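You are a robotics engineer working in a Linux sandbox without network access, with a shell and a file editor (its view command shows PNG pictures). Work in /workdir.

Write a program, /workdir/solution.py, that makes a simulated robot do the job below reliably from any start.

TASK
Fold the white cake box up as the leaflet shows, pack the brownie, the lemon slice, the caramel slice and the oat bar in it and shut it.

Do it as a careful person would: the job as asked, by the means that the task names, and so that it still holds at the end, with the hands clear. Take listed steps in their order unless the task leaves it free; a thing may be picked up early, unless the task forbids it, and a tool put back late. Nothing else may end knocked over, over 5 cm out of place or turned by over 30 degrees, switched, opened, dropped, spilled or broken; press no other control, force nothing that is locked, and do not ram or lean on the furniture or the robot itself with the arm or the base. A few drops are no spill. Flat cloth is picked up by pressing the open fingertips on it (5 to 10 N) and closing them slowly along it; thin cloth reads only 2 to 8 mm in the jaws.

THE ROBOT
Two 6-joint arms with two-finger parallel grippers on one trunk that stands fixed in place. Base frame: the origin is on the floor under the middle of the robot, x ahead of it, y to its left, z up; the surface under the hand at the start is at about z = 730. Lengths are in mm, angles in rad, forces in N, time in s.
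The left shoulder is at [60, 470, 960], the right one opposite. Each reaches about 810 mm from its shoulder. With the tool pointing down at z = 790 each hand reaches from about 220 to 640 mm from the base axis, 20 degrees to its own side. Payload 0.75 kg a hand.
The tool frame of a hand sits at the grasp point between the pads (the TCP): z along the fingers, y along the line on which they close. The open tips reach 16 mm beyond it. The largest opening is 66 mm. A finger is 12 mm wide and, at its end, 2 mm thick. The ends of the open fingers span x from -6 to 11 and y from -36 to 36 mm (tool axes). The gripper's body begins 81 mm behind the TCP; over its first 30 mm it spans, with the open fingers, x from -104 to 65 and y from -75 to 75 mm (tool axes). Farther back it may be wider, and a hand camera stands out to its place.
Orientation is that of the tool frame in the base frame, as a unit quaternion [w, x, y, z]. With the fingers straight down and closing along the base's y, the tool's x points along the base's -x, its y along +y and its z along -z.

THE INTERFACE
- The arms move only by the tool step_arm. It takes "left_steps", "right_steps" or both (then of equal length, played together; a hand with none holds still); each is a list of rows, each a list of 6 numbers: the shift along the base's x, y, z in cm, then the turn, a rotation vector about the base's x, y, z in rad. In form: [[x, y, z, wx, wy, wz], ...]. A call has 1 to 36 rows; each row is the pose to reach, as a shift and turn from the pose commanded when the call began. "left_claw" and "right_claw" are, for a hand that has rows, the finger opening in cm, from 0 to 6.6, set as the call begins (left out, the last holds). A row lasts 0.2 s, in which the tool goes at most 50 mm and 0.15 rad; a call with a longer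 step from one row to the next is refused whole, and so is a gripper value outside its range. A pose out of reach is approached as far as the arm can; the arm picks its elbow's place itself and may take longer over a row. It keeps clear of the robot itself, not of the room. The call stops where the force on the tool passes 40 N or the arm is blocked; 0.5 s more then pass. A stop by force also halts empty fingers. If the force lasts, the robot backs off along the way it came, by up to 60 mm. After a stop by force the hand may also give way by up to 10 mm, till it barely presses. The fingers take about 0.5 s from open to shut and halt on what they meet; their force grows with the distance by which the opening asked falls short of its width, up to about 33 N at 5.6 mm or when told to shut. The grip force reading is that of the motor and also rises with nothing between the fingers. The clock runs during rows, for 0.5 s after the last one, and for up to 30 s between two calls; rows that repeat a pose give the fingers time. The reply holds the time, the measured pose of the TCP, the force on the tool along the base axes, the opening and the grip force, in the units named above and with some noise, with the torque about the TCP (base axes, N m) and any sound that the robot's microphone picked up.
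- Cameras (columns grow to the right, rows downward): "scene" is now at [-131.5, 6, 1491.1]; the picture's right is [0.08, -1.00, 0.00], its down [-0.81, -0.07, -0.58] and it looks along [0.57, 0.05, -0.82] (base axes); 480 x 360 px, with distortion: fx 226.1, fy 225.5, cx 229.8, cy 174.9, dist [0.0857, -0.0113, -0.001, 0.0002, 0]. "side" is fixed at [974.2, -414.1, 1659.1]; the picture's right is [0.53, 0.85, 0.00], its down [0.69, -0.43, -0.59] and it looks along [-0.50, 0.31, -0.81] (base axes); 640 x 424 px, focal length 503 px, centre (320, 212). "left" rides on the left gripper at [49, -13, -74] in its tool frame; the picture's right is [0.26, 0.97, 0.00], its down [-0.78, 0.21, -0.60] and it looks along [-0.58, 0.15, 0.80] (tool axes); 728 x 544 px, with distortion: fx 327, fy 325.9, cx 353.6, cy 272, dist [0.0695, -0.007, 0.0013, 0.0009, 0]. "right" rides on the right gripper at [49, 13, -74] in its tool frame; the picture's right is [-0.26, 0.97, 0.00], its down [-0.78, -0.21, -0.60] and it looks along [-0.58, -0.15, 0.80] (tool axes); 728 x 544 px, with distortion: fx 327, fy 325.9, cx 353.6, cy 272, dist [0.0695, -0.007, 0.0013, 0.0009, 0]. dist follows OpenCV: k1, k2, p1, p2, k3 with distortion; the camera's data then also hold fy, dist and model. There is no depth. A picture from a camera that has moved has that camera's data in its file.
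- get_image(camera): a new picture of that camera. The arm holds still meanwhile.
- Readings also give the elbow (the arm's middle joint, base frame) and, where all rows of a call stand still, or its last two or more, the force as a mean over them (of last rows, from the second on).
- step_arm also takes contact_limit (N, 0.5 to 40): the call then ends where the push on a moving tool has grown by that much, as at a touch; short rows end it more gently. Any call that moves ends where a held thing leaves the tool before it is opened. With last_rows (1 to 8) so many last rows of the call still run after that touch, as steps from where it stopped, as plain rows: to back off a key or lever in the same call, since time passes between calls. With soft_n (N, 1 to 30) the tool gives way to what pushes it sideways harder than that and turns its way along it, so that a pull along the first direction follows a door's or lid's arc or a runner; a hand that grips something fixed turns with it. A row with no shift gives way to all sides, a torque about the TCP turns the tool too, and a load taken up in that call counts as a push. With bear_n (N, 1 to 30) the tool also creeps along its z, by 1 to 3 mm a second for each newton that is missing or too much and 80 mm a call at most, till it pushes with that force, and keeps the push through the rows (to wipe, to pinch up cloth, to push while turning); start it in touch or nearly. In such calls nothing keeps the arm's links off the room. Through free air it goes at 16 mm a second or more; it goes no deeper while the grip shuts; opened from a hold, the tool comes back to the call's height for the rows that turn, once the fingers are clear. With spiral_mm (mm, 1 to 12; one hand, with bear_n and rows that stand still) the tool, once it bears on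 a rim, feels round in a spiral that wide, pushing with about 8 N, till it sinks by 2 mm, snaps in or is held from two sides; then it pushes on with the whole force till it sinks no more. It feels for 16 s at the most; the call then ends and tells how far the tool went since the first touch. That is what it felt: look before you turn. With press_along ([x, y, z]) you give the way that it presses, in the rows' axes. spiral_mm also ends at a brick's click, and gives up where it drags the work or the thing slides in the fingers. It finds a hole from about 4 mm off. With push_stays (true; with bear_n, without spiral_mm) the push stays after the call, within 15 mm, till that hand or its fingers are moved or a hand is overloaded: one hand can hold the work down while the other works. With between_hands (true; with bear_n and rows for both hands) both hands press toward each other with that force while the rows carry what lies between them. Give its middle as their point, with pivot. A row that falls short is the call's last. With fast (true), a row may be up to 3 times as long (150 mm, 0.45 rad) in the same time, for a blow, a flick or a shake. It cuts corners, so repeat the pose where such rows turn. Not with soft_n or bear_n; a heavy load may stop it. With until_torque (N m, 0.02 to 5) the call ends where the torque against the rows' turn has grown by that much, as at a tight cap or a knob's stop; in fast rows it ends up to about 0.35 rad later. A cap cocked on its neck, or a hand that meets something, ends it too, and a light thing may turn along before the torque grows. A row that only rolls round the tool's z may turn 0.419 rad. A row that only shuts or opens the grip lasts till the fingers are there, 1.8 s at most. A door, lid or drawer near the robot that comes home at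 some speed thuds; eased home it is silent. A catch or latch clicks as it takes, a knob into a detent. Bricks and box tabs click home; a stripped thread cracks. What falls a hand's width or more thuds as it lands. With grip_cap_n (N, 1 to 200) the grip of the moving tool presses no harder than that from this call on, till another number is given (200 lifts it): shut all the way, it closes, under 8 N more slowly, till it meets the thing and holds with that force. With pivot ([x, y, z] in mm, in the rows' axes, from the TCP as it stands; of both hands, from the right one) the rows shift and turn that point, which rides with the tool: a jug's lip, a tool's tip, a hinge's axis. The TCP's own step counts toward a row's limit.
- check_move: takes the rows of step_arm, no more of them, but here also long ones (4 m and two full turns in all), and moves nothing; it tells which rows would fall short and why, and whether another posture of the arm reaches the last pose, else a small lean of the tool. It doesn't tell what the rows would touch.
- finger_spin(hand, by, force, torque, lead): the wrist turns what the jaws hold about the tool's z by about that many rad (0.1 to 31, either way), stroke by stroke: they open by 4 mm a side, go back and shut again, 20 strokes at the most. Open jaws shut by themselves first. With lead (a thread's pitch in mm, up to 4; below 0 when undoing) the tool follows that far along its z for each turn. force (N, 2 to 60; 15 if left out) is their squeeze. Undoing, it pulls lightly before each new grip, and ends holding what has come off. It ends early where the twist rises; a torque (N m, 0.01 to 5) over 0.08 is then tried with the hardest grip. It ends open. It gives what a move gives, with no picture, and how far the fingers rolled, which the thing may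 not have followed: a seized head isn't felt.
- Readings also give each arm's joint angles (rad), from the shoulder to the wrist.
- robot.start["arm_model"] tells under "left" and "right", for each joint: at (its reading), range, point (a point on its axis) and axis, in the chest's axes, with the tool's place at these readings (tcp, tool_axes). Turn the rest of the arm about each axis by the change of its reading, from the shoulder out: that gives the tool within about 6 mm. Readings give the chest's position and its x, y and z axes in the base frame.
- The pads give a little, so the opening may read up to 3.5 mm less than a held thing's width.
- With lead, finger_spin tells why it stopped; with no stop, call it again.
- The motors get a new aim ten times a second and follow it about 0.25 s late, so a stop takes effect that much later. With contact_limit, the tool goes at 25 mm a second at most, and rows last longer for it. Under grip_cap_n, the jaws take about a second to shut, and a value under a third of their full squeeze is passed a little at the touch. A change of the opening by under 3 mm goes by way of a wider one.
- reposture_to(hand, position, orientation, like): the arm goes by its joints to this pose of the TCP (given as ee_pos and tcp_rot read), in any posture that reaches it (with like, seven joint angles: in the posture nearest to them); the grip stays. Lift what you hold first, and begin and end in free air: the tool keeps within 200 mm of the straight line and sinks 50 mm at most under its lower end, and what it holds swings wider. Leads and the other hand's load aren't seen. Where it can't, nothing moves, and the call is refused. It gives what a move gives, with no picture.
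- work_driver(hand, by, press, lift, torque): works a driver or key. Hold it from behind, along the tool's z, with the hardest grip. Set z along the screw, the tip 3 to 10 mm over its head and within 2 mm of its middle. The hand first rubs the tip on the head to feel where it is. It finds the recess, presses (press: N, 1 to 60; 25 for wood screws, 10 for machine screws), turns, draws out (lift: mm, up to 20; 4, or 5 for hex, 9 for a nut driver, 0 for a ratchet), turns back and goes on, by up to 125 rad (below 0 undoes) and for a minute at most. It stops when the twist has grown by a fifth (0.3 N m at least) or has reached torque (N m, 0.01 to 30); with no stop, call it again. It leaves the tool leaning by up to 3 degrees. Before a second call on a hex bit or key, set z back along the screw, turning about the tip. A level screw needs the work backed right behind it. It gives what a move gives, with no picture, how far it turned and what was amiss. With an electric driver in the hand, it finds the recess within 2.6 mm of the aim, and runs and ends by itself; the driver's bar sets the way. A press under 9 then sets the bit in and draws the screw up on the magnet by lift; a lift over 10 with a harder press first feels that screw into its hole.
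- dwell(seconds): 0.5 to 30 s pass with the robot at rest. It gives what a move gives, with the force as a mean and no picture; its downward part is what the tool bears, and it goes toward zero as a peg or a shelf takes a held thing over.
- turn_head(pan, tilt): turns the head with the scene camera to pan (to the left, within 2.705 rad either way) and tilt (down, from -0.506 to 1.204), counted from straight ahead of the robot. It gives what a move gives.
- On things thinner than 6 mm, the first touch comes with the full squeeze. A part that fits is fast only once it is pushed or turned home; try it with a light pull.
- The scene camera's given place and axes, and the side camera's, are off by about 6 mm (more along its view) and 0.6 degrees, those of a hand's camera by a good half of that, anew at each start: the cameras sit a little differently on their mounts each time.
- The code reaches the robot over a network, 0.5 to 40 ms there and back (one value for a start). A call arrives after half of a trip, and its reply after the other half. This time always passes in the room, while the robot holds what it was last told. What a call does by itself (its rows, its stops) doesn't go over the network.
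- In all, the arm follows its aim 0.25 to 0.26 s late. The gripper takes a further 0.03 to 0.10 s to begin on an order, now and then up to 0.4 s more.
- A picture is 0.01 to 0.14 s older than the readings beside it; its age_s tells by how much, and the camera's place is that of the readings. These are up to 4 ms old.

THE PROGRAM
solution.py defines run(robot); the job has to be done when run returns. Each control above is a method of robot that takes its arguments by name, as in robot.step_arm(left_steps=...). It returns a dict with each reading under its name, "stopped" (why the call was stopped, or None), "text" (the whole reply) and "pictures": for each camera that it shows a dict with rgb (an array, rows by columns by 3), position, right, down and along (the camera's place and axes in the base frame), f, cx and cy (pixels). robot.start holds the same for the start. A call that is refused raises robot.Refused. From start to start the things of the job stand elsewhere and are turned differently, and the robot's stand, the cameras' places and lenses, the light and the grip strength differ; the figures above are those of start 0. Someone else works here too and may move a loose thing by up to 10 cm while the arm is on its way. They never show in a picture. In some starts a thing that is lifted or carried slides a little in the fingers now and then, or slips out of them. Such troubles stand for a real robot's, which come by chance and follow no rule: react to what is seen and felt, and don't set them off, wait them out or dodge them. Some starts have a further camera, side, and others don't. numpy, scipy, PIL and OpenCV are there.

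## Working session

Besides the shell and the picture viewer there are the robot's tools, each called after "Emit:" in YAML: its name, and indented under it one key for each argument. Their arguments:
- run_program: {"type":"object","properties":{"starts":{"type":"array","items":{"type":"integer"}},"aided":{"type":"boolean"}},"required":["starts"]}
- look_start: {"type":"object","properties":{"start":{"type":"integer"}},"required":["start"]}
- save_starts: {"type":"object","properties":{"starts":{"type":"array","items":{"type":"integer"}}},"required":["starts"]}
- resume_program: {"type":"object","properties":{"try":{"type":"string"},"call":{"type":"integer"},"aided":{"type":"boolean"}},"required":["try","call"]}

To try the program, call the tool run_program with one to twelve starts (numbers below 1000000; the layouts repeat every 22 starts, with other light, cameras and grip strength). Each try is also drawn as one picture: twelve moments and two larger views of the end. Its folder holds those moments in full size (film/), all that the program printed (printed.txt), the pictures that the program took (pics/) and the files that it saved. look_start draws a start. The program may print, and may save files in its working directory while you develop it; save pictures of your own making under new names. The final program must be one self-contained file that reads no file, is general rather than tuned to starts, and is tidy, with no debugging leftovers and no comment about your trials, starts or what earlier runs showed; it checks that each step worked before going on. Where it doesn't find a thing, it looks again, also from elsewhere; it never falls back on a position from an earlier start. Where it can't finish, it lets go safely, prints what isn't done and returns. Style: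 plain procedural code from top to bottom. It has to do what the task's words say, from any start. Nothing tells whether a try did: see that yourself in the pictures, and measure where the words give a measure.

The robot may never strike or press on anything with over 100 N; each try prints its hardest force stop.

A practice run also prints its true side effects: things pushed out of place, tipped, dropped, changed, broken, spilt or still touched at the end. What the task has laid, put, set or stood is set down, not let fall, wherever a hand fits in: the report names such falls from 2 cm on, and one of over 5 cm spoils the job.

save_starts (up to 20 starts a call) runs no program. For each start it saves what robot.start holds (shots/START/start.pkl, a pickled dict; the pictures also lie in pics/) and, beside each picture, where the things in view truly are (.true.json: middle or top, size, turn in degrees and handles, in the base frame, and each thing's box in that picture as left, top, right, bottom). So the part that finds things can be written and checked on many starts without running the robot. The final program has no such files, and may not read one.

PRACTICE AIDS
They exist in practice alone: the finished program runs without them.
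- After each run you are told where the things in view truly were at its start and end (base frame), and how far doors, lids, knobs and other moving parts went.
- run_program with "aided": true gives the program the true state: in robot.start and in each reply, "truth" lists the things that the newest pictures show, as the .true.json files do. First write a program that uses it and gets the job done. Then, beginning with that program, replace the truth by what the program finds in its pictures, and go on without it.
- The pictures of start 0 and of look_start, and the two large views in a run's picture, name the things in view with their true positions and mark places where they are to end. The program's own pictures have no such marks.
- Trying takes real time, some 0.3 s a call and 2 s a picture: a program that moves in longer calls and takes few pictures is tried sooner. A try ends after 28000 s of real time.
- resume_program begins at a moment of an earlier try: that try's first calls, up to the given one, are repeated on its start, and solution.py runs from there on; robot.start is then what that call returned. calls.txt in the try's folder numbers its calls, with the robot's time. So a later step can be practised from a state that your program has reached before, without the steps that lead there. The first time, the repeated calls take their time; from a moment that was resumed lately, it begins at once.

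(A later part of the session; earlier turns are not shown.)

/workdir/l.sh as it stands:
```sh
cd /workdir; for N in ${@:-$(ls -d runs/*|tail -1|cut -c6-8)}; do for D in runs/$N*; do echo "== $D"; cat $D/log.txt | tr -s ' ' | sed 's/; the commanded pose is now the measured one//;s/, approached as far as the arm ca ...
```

Emit:
run_program:
  starts: [2,8,9,13]
  aided: true

```text
start 2: the program ran to its end; ended at 245 s after 116 calls; force stops 0; side effects: none; picture: runs/179_start2/film.png
truly, at the start (base frame, mm): white cake box middle [279.0, -75.0, 731.0], turned 172.0 degrees; brownie middle [284.0, 217.0, 746.0], turned -106.0 degrees; white cake box inside top [279.0, -76.0, 733.0], turned 172.0 degrees; lemon slice middle [354.0, 201.0, 744.0], turned -111.0 degrees; caramel slice middle [423.0, 180.0, 745.0], turned -113.0 degrees; oat bar middle [489.0, 151.0, 745.0], turned -107.0 degrees; white cake box left side middle [405.0, -91.0, 731.0], turned to 0.0 degrees (shut 90.0, open 0.0); white cake box front wall middle [294.0, 37.0, 731.0], turned to -0.0 degrees (shut 90.0, open 0.0); white cake box left front ear middle [420.0, 20.0, 731.0], turned to -0.0 degrees (shut 90.0, open 0.0); white cake box wall top middle [297.0, 65.0, 731.0], turned to -0.0 degrees (shut 90.0, open 0.0); white cake box back wall middle [264.0, -186.0, 731.0], turned to -0.0 degrees (shut 90.0, open 0.0); white cake box left back ear middle [390.0, -202.0, 731.0], turned to 0.0 degrees (shut 90.0, open 0.0); white cake box inner wall middle [301.0, 93.0, 731.0], turned to -0.0 degrees (shut 90.0, open 0.0); chimney biscuit middle [418.0, 428.0, 766.0], turned -90.0 degrees; forked tree biscuit middle [466.0, 428.0, 776.0], turned -90.0 degrees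; white cake box lid middle [250.0, -292.0, 731.0], turned to 0.0 degrees (shut 90.0, open 0.0)
truly, at the end (base frame, mm): white cake box middle [279.0, -75.0, 731.0], turned 172.0 degrees; brownie middle [283.0, 219.0, 746.0], turned -105.0 degrees; white cake box inside top [279.0, -76.0, 733.0], turned 172.0 degrees; lemon slice middle [353.0, 201.0, 744.0], turned -110.0 degrees; caramel slice middle [422.0, 181.0, 745.0], turned -112.0 degrees; oat bar middle [489.0, 151.0, 745.0], turned -106.0 degrees; small steel tray middle [387.0, 187.0, 735.0], turned -109.0 degrees; white cake box left front ear middle [420.0, 20.0, 731.0], turned to -0.0 degrees (shut 90.0, open 0.0); white cake box inner wall middle [301.0, 93.0, 731.0], turned to -0.0 degrees (shut 90.0, open 0.0); white cake box wall top middle [297.0, 65.0, 731.0], turned to -0.0 degrees (shut 90.0, open 0.0); white cake box front wall middle [294.0, 37.0, 731.0], turned to -0.0 degrees (shut 90.0, open 0.0); white cake box left lid wing middle [365.0, -311.0, 731.0], turned to 0.0 degrees (shut 90.0, open 0.0); white cake box left side middle [405.0, -91.0, 731.0], turned to 0.0 degrees (shut 90.0, open 0.0); white cake box lid flap middle [237.0, -394.0, 731.0], turned to 0.0 degrees (shut 90.0, open 0.0); forked tree biscuit middle [466.0, 428.0, 776.0], turned -90.0 degrees; forked tree biscuit middle [514.0, 428.0, 776.0], turned -90.0 degrees
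truly, parts that move: white cake box left side turns from 90 (shut) to 0 (open) degrees: 0 at the start, 0 to 0 on the way, 0 at the end; white cake box front wall turns from 90 (shut) to 0 (open) degrees: -0 at the start, -0 to -0 on the way, -0 at the end; white cake box left front ear turns from 90 (shut) to 0 (open) degrees: -0 at the start, -0 to -0 on the way, -0 at the end; white cake box wall top turns from 90 (shut) to 0 (open) degrees: -0 at the start, -0 to -0 on the way, -0 at the end; white cake box back wall turns from 90 (shut) to 0 (open) degrees: -0 at the start, -0 to -0 on the way, -0 at the end; white cake box left back ear turns from 90 (shut) to 0 (open) degrees: 0 at the start, 0 to 0 on the way, 0 at the end; white cake box inner wall turns from 90 (shut) to 0 (open) degrees: -0 at the start, -0 to -0 on the way, -0 at the end; white cake box lid turns from 90 (shut) to 0 (open) degrees: 0 at the start, 0 to 0 on the way, 0 at the end

start 8: the program ran to its end; ended at 230 s after 114 calls; force stops 0; side effects: none; picture: runs/179_start8/film.png
truly, at the start (base frame, mm): white cake box middle [343.0, -67.0, 731.0], turned -163.0 degrees; brownie middle [534.0, 229.0, 746.0], turned 98.0 degrees; white cake box inside top [343.0, -69.0, 733.0], turned -163.0 degrees; lemon slice middle [463.0, 215.0, 744.0], turned 93.0 degrees; caramel slice middle [391.0, 206.0, 745.0], turned 91.0 degrees; oat bar middle [319.0, 206.0, 745.0], turned 97.0 degrees; chimney biscuit middle [468.0, 478.0, 766.0], turned -90.0 degrees; white cake box back wall middle [376.0, -174.0, 731.0], turned to -0.0 degrees (shut 90.0, open 0.0); forked tree biscuit middle [516.0, 478.0, 776.0], turned -90.0 degrees; small steel tray middle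 [426.0, 215.0, 735.0], turned 95.0 degrees; white cake box front wall middle [310.0, 40.0, 731.0], turned to -0.0 degrees (shut 90.0, open 0.0); white cake box right side middle [221.0, -104.0, 731.0], turned to 0.0 degrees (shut 90.0, open 0.0); white cake box left side middle [465.0, -30.0, 731.0], turned to 0.0 degrees (shut 90.0, open 0.0); forked tree biscuit middle [564.0, 478.0, 776.0], turned -90.0 degrees; white cake box wall top middle [302.0, 68.0, 731.0], turned to -0.0 degrees (shut 90.0, open 0.0); white cake box right back ear middle [254.0, -211.0, 731.0], turned to 0.0 degrees (shut 90.0, open 0.0)
truly, at the end (base frame, mm): white cake box middle [343.0, -67.0, 731.0], turned -163.0 degrees; brownie middle [532.0, 229.0, 746.0], turned 100.0 degrees; white cake box inside top [343.0, -69.0, 733.0], turned -163.0 degrees; lemon slice middle [462.0, 218.0, 744.0], turned 93.0 degrees; caramel slice middle [389.0, 208.0, 745.0], turned 92.0 degrees; oat bar middle [317.0, 209.0, 745.0], turned 98.0 degrees; small steel tray middle [426.0, 214.0, 735.0], turned 95.0 degrees; white cake box inner wall middle [294.0, 95.0, 731.0], turned to -0.0 degrees (shut 90.0, open 0.0); white cake box wall top middle [302.0, 68.0, 731.0], turned to -0.0 degrees (shut 90.0, open 0.0); white cake box front wall middle [310.0, 40.0, 731.0], turned to -0.0 degrees (shut 90.0, open 0.0); white cake box left front ear middle [432.0, 78.0, 731.0], turned to -0.0 degrees (shut 90.0, open 0.0); white cake box right front ear middle [189.0, 4.0, 731.0], turned to -0.0 degrees (shut 90.0, open 0.0); white cake box lid flap middle [436.0, -375.0, 731.0], turned to 0.0 degrees (shut 90.0, open 0.0); white cake box lid middle [407.0, -277.0, 731.0], turned to 0.0 degrees (shut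 90.0, open 0.0); white cake box right lid wing middle [296.0, -314.0, 731.0], turned to 0.0 degrees (shut 90.0, open 0.0); white cake box left side middle [465.0, -30.0, 731.0], turned to 0.0 degrees (shut 90.0, open 0.0)
truly, parts that move: white cake box back wall turns from 90 (shut) to 0 (open) degrees: -0 at the start, -0 to -0 on the way, -0 at the end; white cake box front wall turns from 90 (shut) to 0 (open) degrees: -0 at the start, -0 to -0 on the way, -0 at the end; white cake box right side turns from 90 (shut) to 0 (open) degrees: 0 at the start, 0 to 0 on the way, 0 at the end; white cake box left side turns from 90 (shut) to 0 (open) degrees: 0 at the start, 0 to 0 on the way, 0 at the end; white cake box wall top turns from 90 (shut) to 0 (open) degrees: -0 at the start, -0 to -0 on the way, -0 at the end; white cake box right back ear turns from 90 (shut) to 0 (open) degrees: 0 at the start, 0 to 0 on the way, 0 at the end; white cake box lid flap turns from 90 (shut) to 0 (open) degrees: 0 at the start, 0 to 0 on the way, 0 at the end; white cake box right lid wing turns from 90 (shut) to 0 (open) degrees: 0 at the start, 0 to 0 on the way, 0 at the end

start 9: the program ran to its end; ended at 245 s after 116 calls; force stops 0; side effects: brownie broken; caramel slice broken; picture: runs/179_start9/film.png
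truly, at the start (base frame, mm): white cake box middle [414.0, -52.0, 731.0], turned -152.0 degrees; brownie middle [322.0, 229.0, 746.0], turned -72.0 degrees; white cake box inside top [415.0, -53.0, 733.0], turned -152.0 degrees; lemon slice middle [389.0, 255.0, 744.0], turned -77.0 degrees; caramel slice middle [458.0, 275.0, 745.0], turned -79.0 degrees; oat bar middle [529.0, 288.0, 745.0], turned -73.0 degrees; white cake box right front ear middle [249.0, -12.0, 731.0], turned to -0.0 degrees (shut 90.0, open 0.0); small steel tray middle [425.0, 261.0, 735.0], turned -75.0 degrees; white cake box front wall middle [361.0, 47.0, 731.0], turned to -0.0 degrees (shut 90.0, open 0.0); white cake box wall top middle [348.0, 73.0, 731.0], turned to -0.0 degrees (shut 90.0, open 0.0); white cake box right side middle [302.0, -111.0, 731.0], turned to 0.0 degrees (shut 90.0, open 0.0); white cake box inner wall middle [334.0, 98.0, 731.0], turned to -0.0 degrees (shut 90.0, open 0.0); chimney biscuit middle [468.0, 428.0, 766.0], turned -90.0 degrees; forked tree biscuit middle [516.0, 428.0, 776.0], turned -90.0 degrees; white cake box left front ear middle [473.0, 107.0, 731.0], turned to -0.0 degrees (shut 90.0, open 0.0); white cake box right back ear middle [354.0, -210.0, 731.0], turned to 0.0 degrees (shut 90.0, open 0.0)
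truly, at the end (base frame, mm): white cake box middle [414.0, -52.0, 731.0], turned -152.0 degrees; brownie middle [321.0, 231.0, 746.0], turned -73.0 degrees; white cake box inside top [415.0, -53.0, 733.0], turned -152.0 degrees; lemon slice middle [390.0, 255.0, 744.0], turned -76.0 degrees; caramel slice middle [458.0, 273.0, 745.0], turned -78.0 degrees; oat bar middle [531.0, 288.0, 745.0], turned -72.0 degrees; small steel tray middle [425.0, 261.0, 735.0], turned -75.0 degrees; forked tree biscuit middle [516.0, 428.0, 776.0], turned -90.0 degrees; forked tree biscuit middle [564.0, 428.0, 776.0], turned -90.0 degrees; chimney biscuit middle [468.0, 428.0, 766.0], turned -90.0 degrees; white cake box left front ear middle [473.0, 107.0, 731.0], turned to -0.0 degrees (shut 90.0, open 0.0); snowman biscuit middle [516.0, 513.0, 775.0], turned -90.0 degrees; pointed tree biscuit middle [564.0, 513.0, 781.0], turned -90.0 degrees; small biscuit holder middle [540.0, 513.0, 739.0], turned -90.0 degrees; fence biscuit middle [468.0, 513.0, 760.0], turned -90.0 degrees; ridge biscuit middle [612.0, 513.0, 766.0], turned -90.0 degrees
truly, parts that move: white cake box right front ear turns from 90 (shut) to 0 (open) degrees: -0 at the start, -0 to -0 on the way, -0 at the end; white cake box front wall turns from 90 (shut) to 0 (open) degrees: -0 at the start, -0 to -0 on the way, -0 at the end; white cake box wall top turns from 90 (shut) to 0 (open) degrees: -0 at the start, -0 to -0 on the way, -0 at the end; white cake box right side turns from 90 (shut) to 0 (open) degrees: 0 at the start, 0 to 0 on the way, 0 at the end; white cake box inner wall turns from 90 (shut) to 0 (open) degrees: -0 at the start, -0 to -0 on the way, -0 at the end; white cake box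 left front ear turns from 90 (shut) to 0 (open) degrees: -0 at the start, -0 to -0 on the way, -0 at the end; white cake box right back ear turns from 90 (shut) to 0 (open) degrees: 0 at the start, 0 to 0 on the way, 0 at the end; white cake box right lid wing turns from 90 (shut) to 0 (open) degrees: 0 at the start, 0 to 0 on the way, 0 at the end

start 13: the program ran to its end; ended at 226 s after 105 calls; force stops 0; side effects: brownie broken; caramel slice broken; picture: runs/179_start13/film.png
truly, at the start (base frame, mm): white cake box middle [426.0, -54.0, 731.0], turned -171.0 degrees; brownie middle [276.0, 260.0, 746.0], turned -93.0 degrees; white cake box inside top [426.0, -56.0, 733.0], turned -171.0 degrees; lemon slice middle [348.0, 259.0, 744.0], turned -98.0 degrees; caramel slice middle [420.0, 253.0, 745.0], turned -100.0 degrees; oat bar middle [491.0, 239.0, 745.0], turned -94.0 degrees; chimney biscuit middle [468.0, 478.0, 766.0], turned -90.0 degrees; white cake box right front ear middle [282.0, 36.0, 731.0], turned to -0.0 degrees (shut 90.0, open 0.0); white cake box right side middle [300.0, -75.0, 731.0], turned to 0.0 degrees (shut 90.0, open 0.0); forked tree biscuit middle [516.0, 478.0, 776.0], turned -90.0 degrees; forked tree biscuit middle [564.0, 478.0, 776.0], turned -90.0 degrees; white cake box front wall middle [407.0, 57.0, 731.0], turned to -0.0 degrees (shut 90.0, open 0.0); white cake box wall top middle [402.0, 85.0, 731.0], turned to -0.0 degrees (shut 90.0, open 0.0); snowman biscuit middle [516.0, 563.0, 775.0], turned -90.0 degrees; white cake box right back ear middle [319.0, -185.0, 731.0], turned to 0.0 degrees (shut 90.0, open 0.0); fence biscuit middle [468.0, 563.0, 760.0], turned -90.0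 degrees
truly, at the end (base frame, mm): white cake box middle [426.0, -54.0, 731.0], turned -171.0 degrees; brownie middle [275.0, 262.0, 746.0], turned -93.0 degrees; white cake box inside top [426.0, -56.0, 733.0], turned -171.0 degrees; lemon slice middle [323.0, 275.0, 744.0], turned -99.0 degrees; caramel slice middle [418.0, 255.0, 745.0], turned -100.0 degrees; oat bar middle [490.0, 241.0, 745.0], turned -94.0 degrees; small steel tray middle [383.0, 252.0, 735.0], turned -96.0 degrees; white cake box inner wall middle [398.0, 113.0, 731.0], turned to -0.0 degrees (shut 90.0, open 0.0); white cake box left front ear middle [532.0, 78.0, 731.0], turned to -0.0 degrees (shut 90.0, open 0.0); white cake box wall top middle [402.0, 85.0, 731.0], turned to -0.0 degrees (shut 90.0, open 0.0); white cake box front wall middle [407.0, 57.0, 731.0], turned to -0.0 degrees (shut 90.0, open 0.0); chimney biscuit middle [468.0, 478.0, 766.0], turned -90.0 degrees; forked tree biscuit middle [516.0, 478.0, 776.0], turned -90.0 degrees; forked tree biscuit middle [564.0, 478.0, 776.0], turned -90.0 degrees; white cake box lid flap middle [479.0, -371.0, 731.0], turned to 0.0 degrees (shut 90.0, open 0.0); white cake box right lid wing middle [347.0, -293.0, 731.0], turned to 0.0 degrees (shut 90.0, open 0.0)
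truly, parts that move: white cake box right front ear turns from 90 (shut) to 0 (open) degrees: -0 at the start, -0 to -0 on the way, -0 at the end; white cake box right side turns from 90 (shut) to 0 (open) degrees: 0 at the start, 0 to 0 on the way, 0 at the end; white cake box front wall turns from 90 (shut) to 0 (open) degrees: -0 at the start, -0 to -0 on the way, -0 at the end; white cake box wall top turns from 90 (shut) to 0 (open) degrees: -0 at the start, -0 to -0 on the way, -0 at the end; white cake box right back ear turns from 90 (shut) to 0 (open) degrees: 0 at the start, 0 to 0 on the way, 0 at the end; white cake box lid flap turns from 90 (shut) to 0 (open) degrees: 0 at the start, 0 to 0 on the way, 0 at the end; white cake box right lid wing turns from 90 (shut) to 0 (open) degrees: 0 at the start, 0 to 0 on the way, 0 at the end; white cake box lid turns from 90 (shut) to 0 (open) degrees: 0 at the start, 0 to 0 on the way, 0 at the end
```

```bash
cd /workdir; ./l.sh | grep -v ' see '|sed 's/\.0\b//g;s/\[[^]]*\] w/w/;s/err.*//'
```

```text
== runs/179_start13
57: CASE brownie 0 15 (0, 0) 
62: grip 44.8 34.5 26.2 w 26.2 g 12.1 [278, 259, 746] 0 -0.1
64: up w 23.8 g 14 [276, 260, 777] 0 -4.7
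79: CASE caramel slice 0 15 (0, 0) 
84: grip 46.8 35.4 24.9 w 24.9 g 13.6 [422, 253, 745] 0 1.5
86: up w 22.9 g 13 [419, 254, 779] 0 -4.1
95: CASE oat bar 0 30 (0, 0) 
100: grip 41.8 37 33.9 w 33.9 g 23.7 [493, 239, 745] 0 1.8
102: up w 33.9 g 22.6 [490, 240, 777] 1 -5.1
== runs/179_start2
58: CASE brownie 0 6 (0, 0) 
63: grip 44.7 39.6 34.7 w 34.7 g 4.9 [284, 218, 746] 0 0.2
65: up w 34.7 g 5 [284, 216, 780] 0 -4.4
74: CASE lemon slice 0 6 (0, 0) 
79: grip 47.4 35.7 32.2 w 32.2 g 4.2 [354, 200, 744] 0 0.3
81: up w 32.2 g 3.7 [353, 200, 777] 0 -4.5
90: CASE caramel slice 0 6 (0, 0) 
95: grip 48 36.2 31.8 w 31.8 g 4.7 [425, 179, 745] 0 0.2
97: up w 31.8 g 3.9 [422, 180, 777] 0 -5.6
106: CASE oat bar 0 12 (0, 0) 
111: grip 46.8 37.1 35.4 w 35.4 g 12.3 [491, 149, 745] 0 0
113: up w 35.4 g 11.7 [489, 150, 776] 1 -4.5
== runs/179_start8
56: CASE brownie 0 8 (0, 0) 
61: grip 45 39.4 34.6 w 34.6 g 5.4 [533, 228, 746] 0 2.4
63: up w 34.6 g 5.3 [533, 228, 780] 0 -5.8
72: CASE lemon slice 0 8 (0, 0) 
77: grip 46.8 34.5 31.3 w 31.3 g 5 [466, 215, 745] 0 0.9
79: up w 31.3 g 4.9 [463, 216, 775] 1 -4.5
88: CASE caramel slice 0 8 (0, 0) 
93: grip 48.2 36.2 31.2 w 31.2 g 5.3 [392, 205, 745] 0 2.2
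95: up w 31.2 g 5.9 [390, 206, 778] 0 -4.4
104: CASE oat bar 0 16 (0, 0) 
109: grip 42 37.4 35 w 35 g 15.5 [319, 205, 745] 0 3.5
111: up w 35 g 15.7 [318, 207, 777] 0 -5.4
== runs/179_start9
58: CASE brownie 0 11 (0, 0) 
63: grip 47.4 36.5 30.1 w 30.1 g 10 [322, 229, 746] 0 0.8
65: up w 29.3 g 8.9 [321, 230, 779] 0 -5.6
74: CASE lemon slice 0 11 (0, 0) 
79: grip 48.4 31.7 27.6 w 27.6 g 10 [392, 254, 745] 0 -0.5
81: up w 27.6 g 9.9 [389, 255, 776] 0 -4.8
90: CASE caramel slice 0 11 (0, 0) 
95: grip 45.7 36.2 27.6 w 27.6 g 10.3 [459, 275, 745] 0 -0.2
97: up w 28.2 g 0.4 [457, 274, 777] 0 -5.1
106: CASE oat bar 0 22 (0, 0) 
111: grip 49.5 37.3 32.7 w 32.7 g 19.6 [531, 288, 745] 0 -0.6
113: up w 32.7 g 19.4 [530, 289, 778] 0 -4.8
```

```bash
cd /workdir && cat src/g_pack.py && cat src/h_run.py
```

```text
# ---------------------------------------------------------------- packing

# The cakes are soft: the forces (N) with which the jaws meet them and hold them.
TOUCH, GRIP = 1, 3


def obstacles(cakes):
    """The walls and these cakes as blocks: the foot's middle, the turn, and half length, half width and height."""
    walls = [((0, 83), (104, 6, 54)), ((-101.6, 0), (2, 88, 53)), ((101.6, 0), (2, 88, 53)),
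             ((-72, -84), (30, 2, 51)), ((72, -84), (30, 2, 51))]
    return ([(at((*spot, 0), DOWN)[0], BOX[0], size) for spot, size in walls]
            + [(vec(*pose[:2], CAKE_FLOOR), pose[2], CAKES[name][0] / (2, 2, 1)) for name, pose in cakes.items()])


def clearance(points, blocks):
    return min((abs((points - foot) @ rot_z(turn)) - size).max(axis=1).min() for foot, turn, size in blocks)


def hand_outline(point, tool, opening):
    """Points on the outside of the fingers and the camera."""
    fingers = [(x * (6 + 0.22 * up), y * (opening / 2 + 2 + 0.35 * up), -up)
               for x in (1, -1) for y in (1, -1) for up in range(0, 61, 10)]
    return point + np.array(fingers + [(x, y, -77) for x in (40, 62) for y in (-40, 0, 40)]) @ tool.T


def grasp_pose(spot, heading, lean, tilt=0.0):
    """The left hand round a cake, leaning along it and tilted across it (degrees).

    A hand that leans far takes the cake short of its middle.
    """
    tool = rot_z(heading) @ rot(EX * tilt * DEG) @ tool_frame(0, lean, 0)
    short = rot_z(heading) @ EX * np.interp(lean, (27, 36), (0, 6))
    return vec(*(spot[:2] + 6 * tool[:2, 2]), CAKE_FLOOR + 5.5 + abs(tool[2]) @ (7, 20, 0)) - short, tool


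def reach_cost(point, tool):
    """A cost that rises as the left elbow straightens and as the shoulder nears its stop."""
    shoulder = inverse("left", point, tool)[1] - ARM["left"]["offset"][1]
    return 3 * max(stretch("left", point, tool) - 584, 0) + (100 * max(shoulder - 1.15, 0)) ** 2


def choose_place(name, heading, lean, width, packed):
    """The cost and the spot of the best of six places in the box for a cake that is held so."""
    size = CAKES[name][0]
    length = size[0] + size[1] - width
    rim = np.array([(x * width, y * length, 5) for x in (-0.5, 0, 0.5) for y in (-0.5, -0.2, 0.2, 0.5)])
    choices = []
    for x, y in itertools.product((-50, 4, 56), (65 - length / 2, length / 2 - 74)):
        spot = at((x, y, 0), DOWN)[0]
        pose = grasp_pose(spot, heading, lean)
        points = np.r_[hand_outline(*pose, width + 8), spot + rim @ rot_z(-BOX[0])]
        choices.append((reach_cost(*pose) - 8 * min(clearance(points, obstacles(packed)), 6), *spot))
    return min(choices)[0], min(choices)[1:]


def choose_grasp(name, pose, others, packed):
    """How to hold a cake (heading, lean, tilt), the width that is gripped, the room round it, and where it goes."""
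    blocks, choices = obstacles(others), []
    for across, lean in itertools.product((0, 1), range(0, 40, 3)):
        width = CAKES[name][0][1 - across]
        if width > 56:
            continue
        place_cost, spot = choose_place(name, BOX[0] - np.pi / 2, lean, width, packed)
        for heading, tilt in itertools.product(pose[2] + (across + vec(0, 2)) * np.pi / 2, range(-16, 17, 2)):
            point, tool = grasp_pose(pose, heading, lean, tilt)
            q = inverse("left", point, tool)
            if 0.3 < q[4] < 2.1 and abs(q[5]) < 2.6:
                room = min(clearance(hand_outline(point, tool, width), blocks), 20)
                cost = (place_cost + reach_cost(point, tool) + (abs(tilt) + 6) * (1 + 2 * across)
                        + 0.4 * lean + 5 * abs(q[5]) - 5 * min(room, 12) + max(250 - (point - 150 * tool[:, 2])[0], 0))
                choices.append((cost, (heading, lean, tilt), width, room, spot))
    return min(choices)[1:]


def view_from_above(robot, spot, height):
    """A steep view of a spot of the table from the left hand's camera."""
    away = vec(*spot[:2], 0) - SHOULDER["left"] * vec(1, 1, 0)
    point = vec(*spot[:2], TABLE + height) - unit(away) * max(np.linalg.norm(away) - 530, 15)
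    travel(robot, {"left": (point, tool_frame(np.arctan2(away[1], away[0]) / DEG, 0, 0))}, 110, {"left": 66})
    return take(robot, "left")


def seek_cake(robot, name):
    """Finds a cake, and those that lie next to it."""
    middle = ROOM["tray"].mean(axis=0)
    spot = ROOM.get(name, middle)
    for radius, height in ((190, 130), (190, 180), (320, 130), (320, 200), (0, 150)):
        view = view_from_above(robot, spot, height)
        pose = find_cake(view, name, spot, 110, 0.75)
        if pose is not None:
            others = {other: find_cake(view, other, pose, 90, 0.6) for other in CAKES if other != name}
            return pose, {other: seen for other, seen in others.items() if seen is not None}
        travel(robot, {"left": parked("left")})
        spot = find_cake(take(robot, "scene"), name, middle, radius, 0.4)
        spot = middle if spot is None else spot
    raise GiveUp("the " + name + " is not to be seen")


def carrying_way(start, end, heading, lean, tilt):
    """The poses that take a cake from one spot to another: low, but over the other cakes and the walls."""
    bearings = [np.arctan2(spot[1] - SHOULDER["left"][1], spot[0] - SHOULDER["left"][0]) for spot in (start, end)]
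    headings = bearings + wrap(vec(heading, BOX[0] - np.pi / 2) - bearings)
    way = []
    for x, y, turn, slant in np.linspace((*start[:2], headings[0], tilt), (*end[:2], headings[1], 0), 16):
        point, tool = grasp_pose((x, y), turn, lean, slant)
        outside = (abs(vec(x - BOX[-2], y - BOX[-1], 0) @ rot_z(BOX[0])) - (104, 88, 0)).max()
        way.append((point + EZ * np.interp(outside, (55, 85), (60, 33)), tool))
    return way


def set_jaws(robot, **orders):
    """Works the left fingers while the arm stays quite still."""
    reply = robot.step_arm(left_steps=[[0] * 6] * 8, **orders)
    read(reply)
    if reply["stopped"]:
        halted(HANDS)


def distance_out(spot):
    return np.linalg.norm(spot[:2] - SHOULDER["left"][:2])


def slide_cake(robot, name, pose, others):
    """Strokes a cake a little toward free room and better reach with the left fingertips.

    The stroke is shorter than the cake is wide, since a finger that slid off its edge would flip it.
    """
    def cost(shift):
        return max(distance_out(foot + shift) - 630, 0) - 2 * min(clearance(foot + shift + rim, obstacles(others)), 15)

    size, foot = CAKES[name][0], vec(*pose[:2], CAKE_FLOOR)
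    rim = np.array(list(itertools.product((-0.5, 0, 0.5), (-0.5, 0, 0.5), [0]))) * size @ rot_z(-pose[2])
    shift = min((rot_z(turn * DEG) @ EX * 12 for turn in range(0, 360, 15)), key=cost)
    away, lean = foot - SHOULDER["left"], np.interp(distance_out(foot), (550, 700), (0, 43))
    top, tool = foot + (size[2] + 2) * EZ, tool_frame(np.arctan2(away[1], away[0]) / DEG, lean, 85)
    travel(robot, {"left": (top - shift + 12 * EZ, tool)}, 75, {"left": 0})
    move(robot, {"left": [(top + way * shift, tool, vec(0, 0, -force, 0, 0, 0))
                          for way, force in ((-1, 0), (-1, GRIP), (1, GRIP), (1, 0))]}, 4)
    rise(robot, 90, ["left"])


def move_cake(robot, name, pose, others, packed):
    """Picks a cake up with the left hand and sets it down in the box, unless it has to be slid first or has been moved."""
    for back, radius in (((10, 0, -80), 14), ((0, 0, -40), 5)):
        grasp, width, room, spot = choose_grasp(name, pose, others, packed)
        point, tool = grasp_pose(pose, *grasp)
        if room < 2 or reach_cost(point, tool) > 20:
            slide_cake(robot, name, pose, others)
            return
        travel(robot, {"left": (point + tool @ back, tool)}, claws={"left": 66})
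        pose = find_cake(take(robot, "left"), name, pose, radius, 0.7)
        if pose is None:
            return
        ROOM[name] = pose
    point, tool = grasp_pose(pose, *grasp)
    move(robot, {"left": [(point - 34 * tool[:, 2], tool)] * 2 + [(point, tool)] * 2}, 8,
         {"left": min(66, width + 1.5 * max(room, 5))})
    move(robot, {"left": [(point, tool)] * 4}, claws={"left": width + 6}, grip_cap_n=GRIP)
    set_jaws(robot, left_claw=0, grip_cap_n=TOUCH)
    set_jaws(robot, grip_cap_n=GRIP)
    goal = grasp_pose(spot, BOX[0] - np.pi / 2, grasp[1])
    goal = vec(*goal[0][:2], pose_of("left")[0][2] + 2.5), goal[1]
    way = carrying_way(pose, spot, *grasp)
    try:
        for stage, step in ((way[:1], 10), (way[1:], 25), ([goal] * 3, 10)):
            move(robot, {"left": stage}, step, carrying=True)
            if ARM["left"]["width"] < 14:
                raise Stopped("the " + name + " is not in the fingers")
    except Stopped:
        read(robot.dwell(seconds=2))
        if ARM["left"]["width"] >= 14:
            reached = np.argmin([np.linalg.norm(stop[0] - pose_of("left")[0]) for stop in way])
            move(robot, {"left": way[reached::-1] + [(point, tool)] * 2}, 12)
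        raise
    set_jaws(robot, left_claw=(width + 8) / 10)
    move(robot, {"left": [raised(goal, 90)]}, 12, grip_cap_n=200)


def cakes_in_box(robot):
    """Looks into the box; gives the poses of the cakes that lie in it."""
    for _ in range(2):
        travel(robot, {"left": at((-20, 35, 130), slanted(3, -7, EX))}, 110, {"left": 66})
        view = take(robot, "left")
        if believe([view], [BOX], {}):
            break
        look_round(robot, {})
    inside = {}
    for name in CAKES:
        pose = find_cake(view, name, BOX[-2:], 100, 0.55)
        if pose is not None and overhang(name, pose) < 25 and all(np.linalg.norm((pose - other)[:2]) > 20
                                                                  for other in inside.values()):
            inside[name] = pose
    return inside


def overhang(name, pose):
    """How far a cake reaches out of the part of the box's floor that the wings and the flap leave free."""
    middle = vec(*(pose[:2] - BOX[-2:]), 0) @ rot_z(BOX[0]) + 6 * EY
    return (abs(middle) + abs(rot_z(pose[2] - BOX[0])) @ CAKES[name][0] / 2 - (93, 78, 99)).max()


def pack(robot):
    """Packs the cakes, the farthest first, until a look into the box shows all four."""
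    travel(robot, {hand: parked(hand) for hand in HANDS}, 130)
    scene = take(robot, "scene")
    for name in CAKES:
        pose = find_cake(scene, name, ROOM["tray"].mean(axis=0), 190, 0.4)
        ROOM[name] = ROOM["tray"].mean(axis=0) if pose is None else pose
    tried = []
    for _ in range(24):
        inside = cakes_in_box(robot)
        missing = [name for name in CAKES if name not in inside or overhang(name, inside[name]) > 0]
        if not missing:
            return
        ROOM.update(inside)
        name = min(missing, key=lambda key: (tried.count(key) // 3, key not in inside, -distance_out(ROOM[key])))
        tried.append(name)
        inside.pop(name, None)
        attempt(robot, move_cake, name, *seek_cake(robot, name), inside)
    raise GiveUp("not packed: " + ", ".join(missing))


# ---------------------------------------------------------------- shutting

def ray(fold):
    """The way that a panel of the lid's side leads when it has turned this far from lying flat."""
    return vec(0, -np.cos(fold * DEG), np.sin(fold * DEG))


def behind(back, lid, gap=0, down=0, onward=0, beyond=0, opening=66, farthest=145):
    """A pose of the right hand against the outside of the lid.

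    From halfway on one fingertip pins the box at the lid's crease, and the other sets the lid's angle.
    """
    reach = min(np.interp(back + lid, (70, 135), (145, 71)), farthest) + beyond
    point = vec(0, -86.5, BOARD / 2) + 51.1 * ray(back) + reach * ray(back + lid) + (BOARD / 2 + gap) * ray(back + lid - 90)
    lean = np.interp(back + lid, (25, 60, 90, 150, 190), (45, 60, 60, 30, -10))
    return at(point - opening / 2 * ray(180 - lean), slanted(0, lean, EY), (0, onward, -down))


def before(y, z, lean, force=0):
    """A pose of the left hand at the middle of the box's front."""
    return at((0, y, z), tool_frame(-90, lean, 90), -force * EY)


def flap_point(lid, flap, reach):
    """The y and z of a point of the flap, this far from its crease, when the back wall stands upright."""
    return (vec(0, -86.5, 52.5) + 163.7 * ray(90 + lid) + reach * ray(90 + lid + flap))[1:]


def at_edge(lid, flap, lean, force=0):
    """The left hand with the back of a finger against the flap's edge."""
    return before(*(flap_point(lid, flap, 43) - 16 * ray(90 + lean)[1:] - 7.6 * ray(lean)[1:]), lean, force)


def on_flap(lid, flap, reach, lean, force):
    """The left hand with its fingertips on the flap's face."""
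    return before(*(flap_point(lid, flap, reach) + 3 * ray(lid + flap)[1:]), lean, force)


def tuck_flap(robot):
    """Leads the flap in behind the front wall with the left hand while the right one lowers the lid.

    The fingers come up under the flap's edge, since the pinning finger may turn the lid on. They bend the
    flap down by that edge, then bear on its face.
    """
    flap = min(angle("flap"), 64)
    push = np.interp(flap, (25, 60), (9, 2))
    move(robot, {"left": [before(76, 54, 50), before(80, 59, 50), before(flap_point(70, flap, 43)[0] - 2, 60, 55),
                          at_edge(64, flap, 55, push / 2), at_edge(64, flap, 10, push)]}, 10)
    move(robot, {"left": [at_edge(64, fold, 10, force) for fold, force in np.linspace((flap + 4, push), (103, 3), 4)]
                 + [on_flap(63, 106, 32, 12, 4), on_flap(70, 112, 32, 45, 6)],
                 "right": [behind(90, lid, 0, down, down / 3)
                           for lid, down in zip((60, 60, 60, 60, 63, 70), (7, 7, 9, 11, 13, 14))]}, 4)
    move(robot, {"right": [behind(90, fold, 0, 14, 5) for fold in (76, 83)],
                 "left": [on_flap(76, 110, 25, 45, 6), on_flap(82, 101, 15, 45, 6)]}, 3)
    move(robot, {"left": [before(90, 63, 45), before(140, 66, 45)], "right": [behind(90, 84, 0, 14, 2)]}, 8)


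def press_lid(robot):
    """Presses the tucked-in lid home with the right hand, which stands over it, and takes the hand away."""
    move(robot, {"right": [behind(90, fold, 0, 15, 2) for fold in range(84, 93)]}, 6)
    robot.dwell(seconds=10)
    move(robot, {"right": [behind(90, 90), behind(90, 90, 80, beyond=-60), behind(90, 90, 150, beyond=-120)]}, 8)


def lower_lid(robot):
    """Swings the lid over with the right hand, tucks its flap in and presses it home.

    A lid that is bent already is pushed next to its crease, or its wings would catch on the ears.
    """
    back, lid = angle("back"), min(angle("lid"), 55)
    fingers = {"opening": 0, "farthest": 145 if lid < 35 else 8}
    if back + angle("lid") > 168:
        travel(robot, {"right": behind(90, 80, 15)}, headroom(), {"right": 66})
    else:
        hold_front(robot)
        travel(robot, {"right": behind(back, lid, 25, beyond=35, **fingers)}, headroom(), {"right": 0})
        move(robot, {"right": [behind(fold, lid, gap, **fingers) for fold, gap in np.linspace((back, 18), (90, 0), 12)]}, 15)
        move(robot, {"right": [behind(90, lid)] * 2}, 35, {"right": 66})
        move(robot, {"right": [behind(90, fold) for fold in np.linspace(lid, 60, 12)] + [behind(90, 60, 0, 7, 2)] * 2}, 8)
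        tuck_flap(robot)
    press_lid(robot)


def shut(robot):
    """Shuts the lid, and sees that it stays shut with the hands clear."""
    for _ in range(4):
        attempt(robot, lower_lid)
        robot.dwell(seconds=10)
        expect({"back": 90, "lid": 91, "flap": 89, "near back ear": 90, "far back ear": 90})
        look_round(robot, {"back": (20, 90), "lid": (0, 94), "flap": (10, 110)})
        if angle("back") > 80 and angle("back") + angle("lid") > 168:
            look(robot, "right", at((-40, 10, 120), slanted(10, 0, EY)), {"lid": (75, 94)})
            travel(robot, {"right": parked("right")}, 150)
            if angle("back") + angle("lid") > 175:
                return
    raise GiveUp("the lid is not shut")


def run(robot):
    steps = [(calibrate, "finding the blank"), (fold_walls, "the side walls"), (fold_ears, "the ears"),
             (fold_front, "the front wall"), (fold_lid, "the lid's wings and flap"), (fold_back, "the back wall"),
             (pack, "packing the cakes"), (shut, "shutting the lid")]
    read(robot.start)
    seat_cameras(robot.start)
    halted(HANDS)
    try:
        reset_arms(robot)
        while steps:
            if not any(attempt(robot, steps[0][0]) for _ in range(3)):
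                raise GiveUp("the arms are stopped again and again")
            steps.pop(0)
        print("The box is folded, packed and shut.")
    except (GiveUp, robot.Refused) as trouble:
        print(f"Not finished: {trouble}. Not done: {', '.join(words for _, words in steps)}.")
        let_go(robot)
```

```bash
cd /workdir && cat src/e_work.py && cat b.sh k.sh && cat dev/sub.py
```

```text
# ---------------------------------------------------------------- working at the box

def angle(name):
    """A panel's angle as last seen, in degrees."""
    return BOX[INDEX[name]] / DEG


def expect(angles):
    """Sets the angles (degrees) that panels should have now; the next look starts from them."""
    BOX[[INDEX[name] for name in angles]] = vec(*angles.values()) * DEG


def pointing(along, across):
    """The tool frame whose fingers point along one direction and close along the other."""
    z = unit(along)
    y = unit(across - z * (across @ z))
    return np.column_stack([np.cross(y, z), y, z])


def slanted(toward_x, toward_y, across):
    """Fingers that slant from straight down by these degrees toward x and y."""
    return pointing(vec(np.tan(toward_x * DEG), np.tan(toward_y * DEG), -1), across)


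def at(point, tool, push=(0, 0, 0), finger=0.0):
    """The pose that brings the fingertips to a point of the box's frame and pushes there.

    With finger, it is the one fingertip that far along the tool's y that does so.
    """
    turn = rot_z(BOX[0])
    lever, push = turn @ tool @ EY * finger, turn @ push
    return vec(*BOX[-2:], TABLE) + turn @ point - lever, turn @ tool, np.r_[push, np.cross(lever, push) / 1000]


def headroom():
    """A height at which the fingertips pass over the box."""
    return max(placed(panel_frames(BOX), EDGE_OWNER, EDGE_POINT)[:, 2].max() - TABLE + 25, 60)


def aside():
    """Where the left hand waits while the right one works alone."""
    return at((0, 350, 140), slanted(0, -15, EY))


def hold(robot, hand, point, tool, force):
    """Holds the box down with a hand's shut fingers, unless they do so there already."""
    pose, aim = at(point, tool, -force * EZ), ARM[hand]["aim"]
    if len(aim) < 3 or aim[2][2] > -force / 2 or np.linalg.norm(aim[0] - pose[0]) > 12:
        travel(robot, {hand: at(point + 9 * EZ, tool)}, headroom() + 20, {hand: 0})
        move(robot, {hand: [at(point, tool), pose]}, 4)


def rise(robot, height, hands=HANDS):
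    move(robot, {hand: [ARM[hand]["aim"][:2], raised(ARM[hand]["aim"], height)] for hand in hands})


def let_go(robot):
    """Opens jaws that have something between them, draws both hands up out of the work and parks them."""
    claws = {hand: 66 for hand in HANDS if ARM[hand]["width"] > 1}
    for hand in HANDS * 2:
        point, tool = pose_of(hand)
        try:
            move(robot, {hand: [ARM[hand]["aim"][:2]] * 2}, claws=claws)
            move(robot, {hand: [ARM[hand]["aim"][:2]]}, grip_cap_n=200)
            if np.linalg.norm(point - parked(hand)[0]) > 40:
                move(robot, {hand: [(point + 14 * EZ, tool), (point + 14 * EZ - 50 * tool[:, 2], tool)]}, 15)
                travel(robot, {hand: parked(hand)}, headroom() + 40)
        except (Stopped, robot.Refused):
            continue
    try:
        reset_arms(robot)
    except robot.Refused:
        halted(HANDS)


def attempt(robot, action, *arguments):
    """Does an action; if the robot stops it on the way, the hands let go. Tells whether it went undisturbed."""
    try:
        action(robot, *arguments)
        if not any(ARM[hand]["unsure"] for hand in HANDS):
            return True
    except (Stopped, robot.Refused):
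        pass
    let_go(robot)
    return False


def believe(views, guesses, moved):
    """Takes over the box's state from the views, if they show the box and the moved panels well."""
    box, doubt, seen = track(views, guesses, moved)
    shown, due = support(seen, box, ALL_PANELS)
    if (shown < max(0.52 * due, 20) or max(doubt[-2:]) > 1.5
            or any(np.dot(support(seen, box, family([name])), (1, -0.4)) < -2 for name in moved)):
        return False
    BOX[:] = box
    return True


def look_round(robot, moved):
    """Finds the box anew: first with the scene camera, then from three sides with the hands."""
    height = 270 if "lid" in moved or "back" in moved else max(headroom() + 20, 130)
    for _ in range(2):
        travel(robot, {hand: parked(hand) for hand in HANDS}, height)
        views, before = [take(robot, "scene")], BOX.copy()
        found = find_box(views[0], BOX, BOX[0] + np.arange(-45, 46, 5) * DEG)
        if found is not None:
            BOX[:] = found
        for hand, point, tool in (("right", (0, -250), slanted(0, 10, -EX)), ("right", (0, -90), slanted(0, 5, -EX)),
                                  ("left", (-50, 160), slanted(5, -20, EX))):
            travel(robot, {hand: at((*point, height), tool)}, claws={hand: 66})
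            views.append(take(robot, hand))
            travel(robot, {hand: raised(parked(hand), height)})
        if believe(views, [before, BOX], moved):
            return
    raise GiveUp("the box can't be made out")


def look(robot, hand, pose, moved):
    """Looks at the box from a pose, and from elsewhere if that doesn't show it well."""
    travel(robot, {hand: pose}, pose[0][2] - TABLE, {hand: 66})
    if not believe([take(robot, hand)], [BOX], moved):
        look_round(robot, moved)


def lane():
    """The y at which the blank, with its front wall flat, lies clear of the tray."""
    return np.clip(ROOM["tray"][:, 1].min() - 220, -175, -150)


def place_for(side):
    """Where the box has to lie (x, y, turn) for the hands to reach a side wall past the robot's body and the leaflet."""
    return vec(np.clip(ROOM["depth"] - 170, 400, 416) - 36 * (side == "far"), lane(), 0)


def beside_tray():
    """Where the box is packed."""
    return vec(380, np.clip(ROOM["tray"][:, 1].min() - 112, -62, -47), 0)


def lies_at(place, within):
    return np.linalg.norm(BOX[-2:] - place[:2]) < within and abs(BOX[0] - place[2]) < within / 200


def pressing(hand, spot, height, push=(0, 0, 0)):
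    """A pose for shut fingers on or over a spot of the blank, leaning as far as the arm's reach asks.

    Near its shoulder the arm is stiff, and the push is eased.
    """
    point = at((*spot, height), DOWN)[0]
    away = (point - SHOULDER[hand])[:2]
    lean = np.arcsin(np.clip((np.linalg.norm(away) - 520) / 216, 0, 0.68)) / DEG
    share = np.interp(np.linalg.norm(away), (300, 450), (0.55, 1))
    return point, tool_frame(np.arctan2(*away[::-1]) / DEG, lean, 80 * SIGN[hand]), np.r_[push, 0, 0, 0] * share


def drag_blank(robot, place):
    """Slides the flat blank with the fingertips of both hands, first away from the tray and the leaflet."""
    spots = {hand: (np.clip(330 - at((0, y, 0), DOWN)[0][0], -30, 50), y) for hand, y in zip(HANDS, (120, -170))}
    travel(robot, {hand: pressing(hand, spots[hand], 12) for hand in HANDS}, 90, {hand: 0 for hand in HANDS})
    move(robot, {hand: [pressing(hand, spots[hand], 2), pressing(hand, spots[hand], 2, -8 * EZ)] for hand in HANDS}, 5)
    start = BOX[[-2, -1, 0]]
    corner = np.r_[np.minimum(start, place)[:2], (start[2] + place[2]) / 2]
    ways = {hand: [ARM[hand]["aim"]] for hand in HANDS}
    for stage in (corner, place):
        BOX[[-2, -1, 0]] = stage
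        for hand in HANDS:
            onward = pressing(hand, spots[hand], 2)[0] - ways[hand][-1][0]
            if np.linalg.norm(onward) > 3:
                ways[hand].append(pressing(hand, spots[hand], 2, 3.5 * unit(onward) - 8 * EZ))
    move(robot, {hand: ways[hand] + ways[hand][-1:] * (5 - len(ways[hand])) for hand in HANDS}, 8)
    move(robot, {hand: [pressing(hand, spots[hand], height) for height in (2, 70)] for hand in HANDS}, 12)


def carry_box(robot, place):
    """Slides the box by its far wall."""
    def grip(height):
        return at((101.6, -35, height), slanted(0, 18, -EX))

    travel(robot, {"right": grip(70), "left": aside()}, headroom(), {"right": 44})
    move(robot, {"right": [grip(28)]}, 12)
    move(robot, {"right": [grip(28)] * 5}, claws={"right": 0}, grip_cap_n=20)
    BOX[[-2, -1, 0]] = place
    move(robot, {"right": [grip(28)] * 2}, 8)
    move(robot, {"right": [grip(28)] * 3 + [grip(70)]}, 15, {"right": 30}, grip_cap_n=200)


def bring_box(robot, place, within):
    """Brings the box to a place (x, y, turn), unless it is that near to it already."""
    for _ in range(5):
        if lies_at(place, within):
            return
        attempt(robot, carry_box if angle("far wall") > 70 else drag_blank, place)
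        look(robot, "right", at((0, -90, headroom() + 20), slanted(0, 0, -EX)), {})
        within += 2
    raise GiveUp("the box can't be slid to where the hands can work on it")


cd /workdir; cat src/*.py dev/dbg.py "$@" > solution.py && python3 -m py_compile solution.py
# the events of a batch that are out of the ordinary
cd /workdir; python3 - "$@" <<'P'
import sys,re,glob,collections
for d in sorted(sum((glob.glob(f'runs/{n}*') for n in sys.argv[1:]),[])):
    c=collections.Counter();ev=[]
    for l in open(d+'/log.txt'):
        l=l.strip();n,t=l.split(':',1);t=t.strip()
        if t.startswith('see'): continue
        if re.match('STOP|UNSEEN|MISSED|REFUSED|Not fin|The box|FAIL|.*reach',t):
            if not('left the tool' in t and not last.startswith('move_cake')): ev.append(f'{n}({last}):'+t.split('th=')[0][:70].replace('stopped in ',''))
        elif not t.startswith(('heard','cake')): last=t;c[t]+=1
    print(d[5:],[f'{k}*{v}' for k,v in c.items() if v>1 and k!='hold left'],ev)
P
def sub(f,*pairs):
    import glob
    f=glob.glob('/workdir/src/'+f+'_*')[0] if len(f)==1 else f
    s=open(f).read()
    for a,b in zip(pairs[::2],pairs[1::2]):
        assert a in s,(f,a)
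        s=s.replace(a,b)
    open(f,'w').write(s)
def fn(f,name,new):
    """replaces a top-level function"""
    import glob,re
    f=glob.glob('/workdir/src/'+f+'_*')[0]
    s=open(f).read();m=re.search(r'^def '+name+r'\(.*?(?=^\S|\Z)',s[:],re.S|re.M) 
    i=s.index('def '+name+'(');m=re.search(r'\n\n\n|\n*\Z',s[i:]);j=i+m.start()
    open(f,'w').write(s[:i]+new.strip('\n')+s[j:] if new.strip() else s[:i]+s[j:].lstrip('\n'))
```

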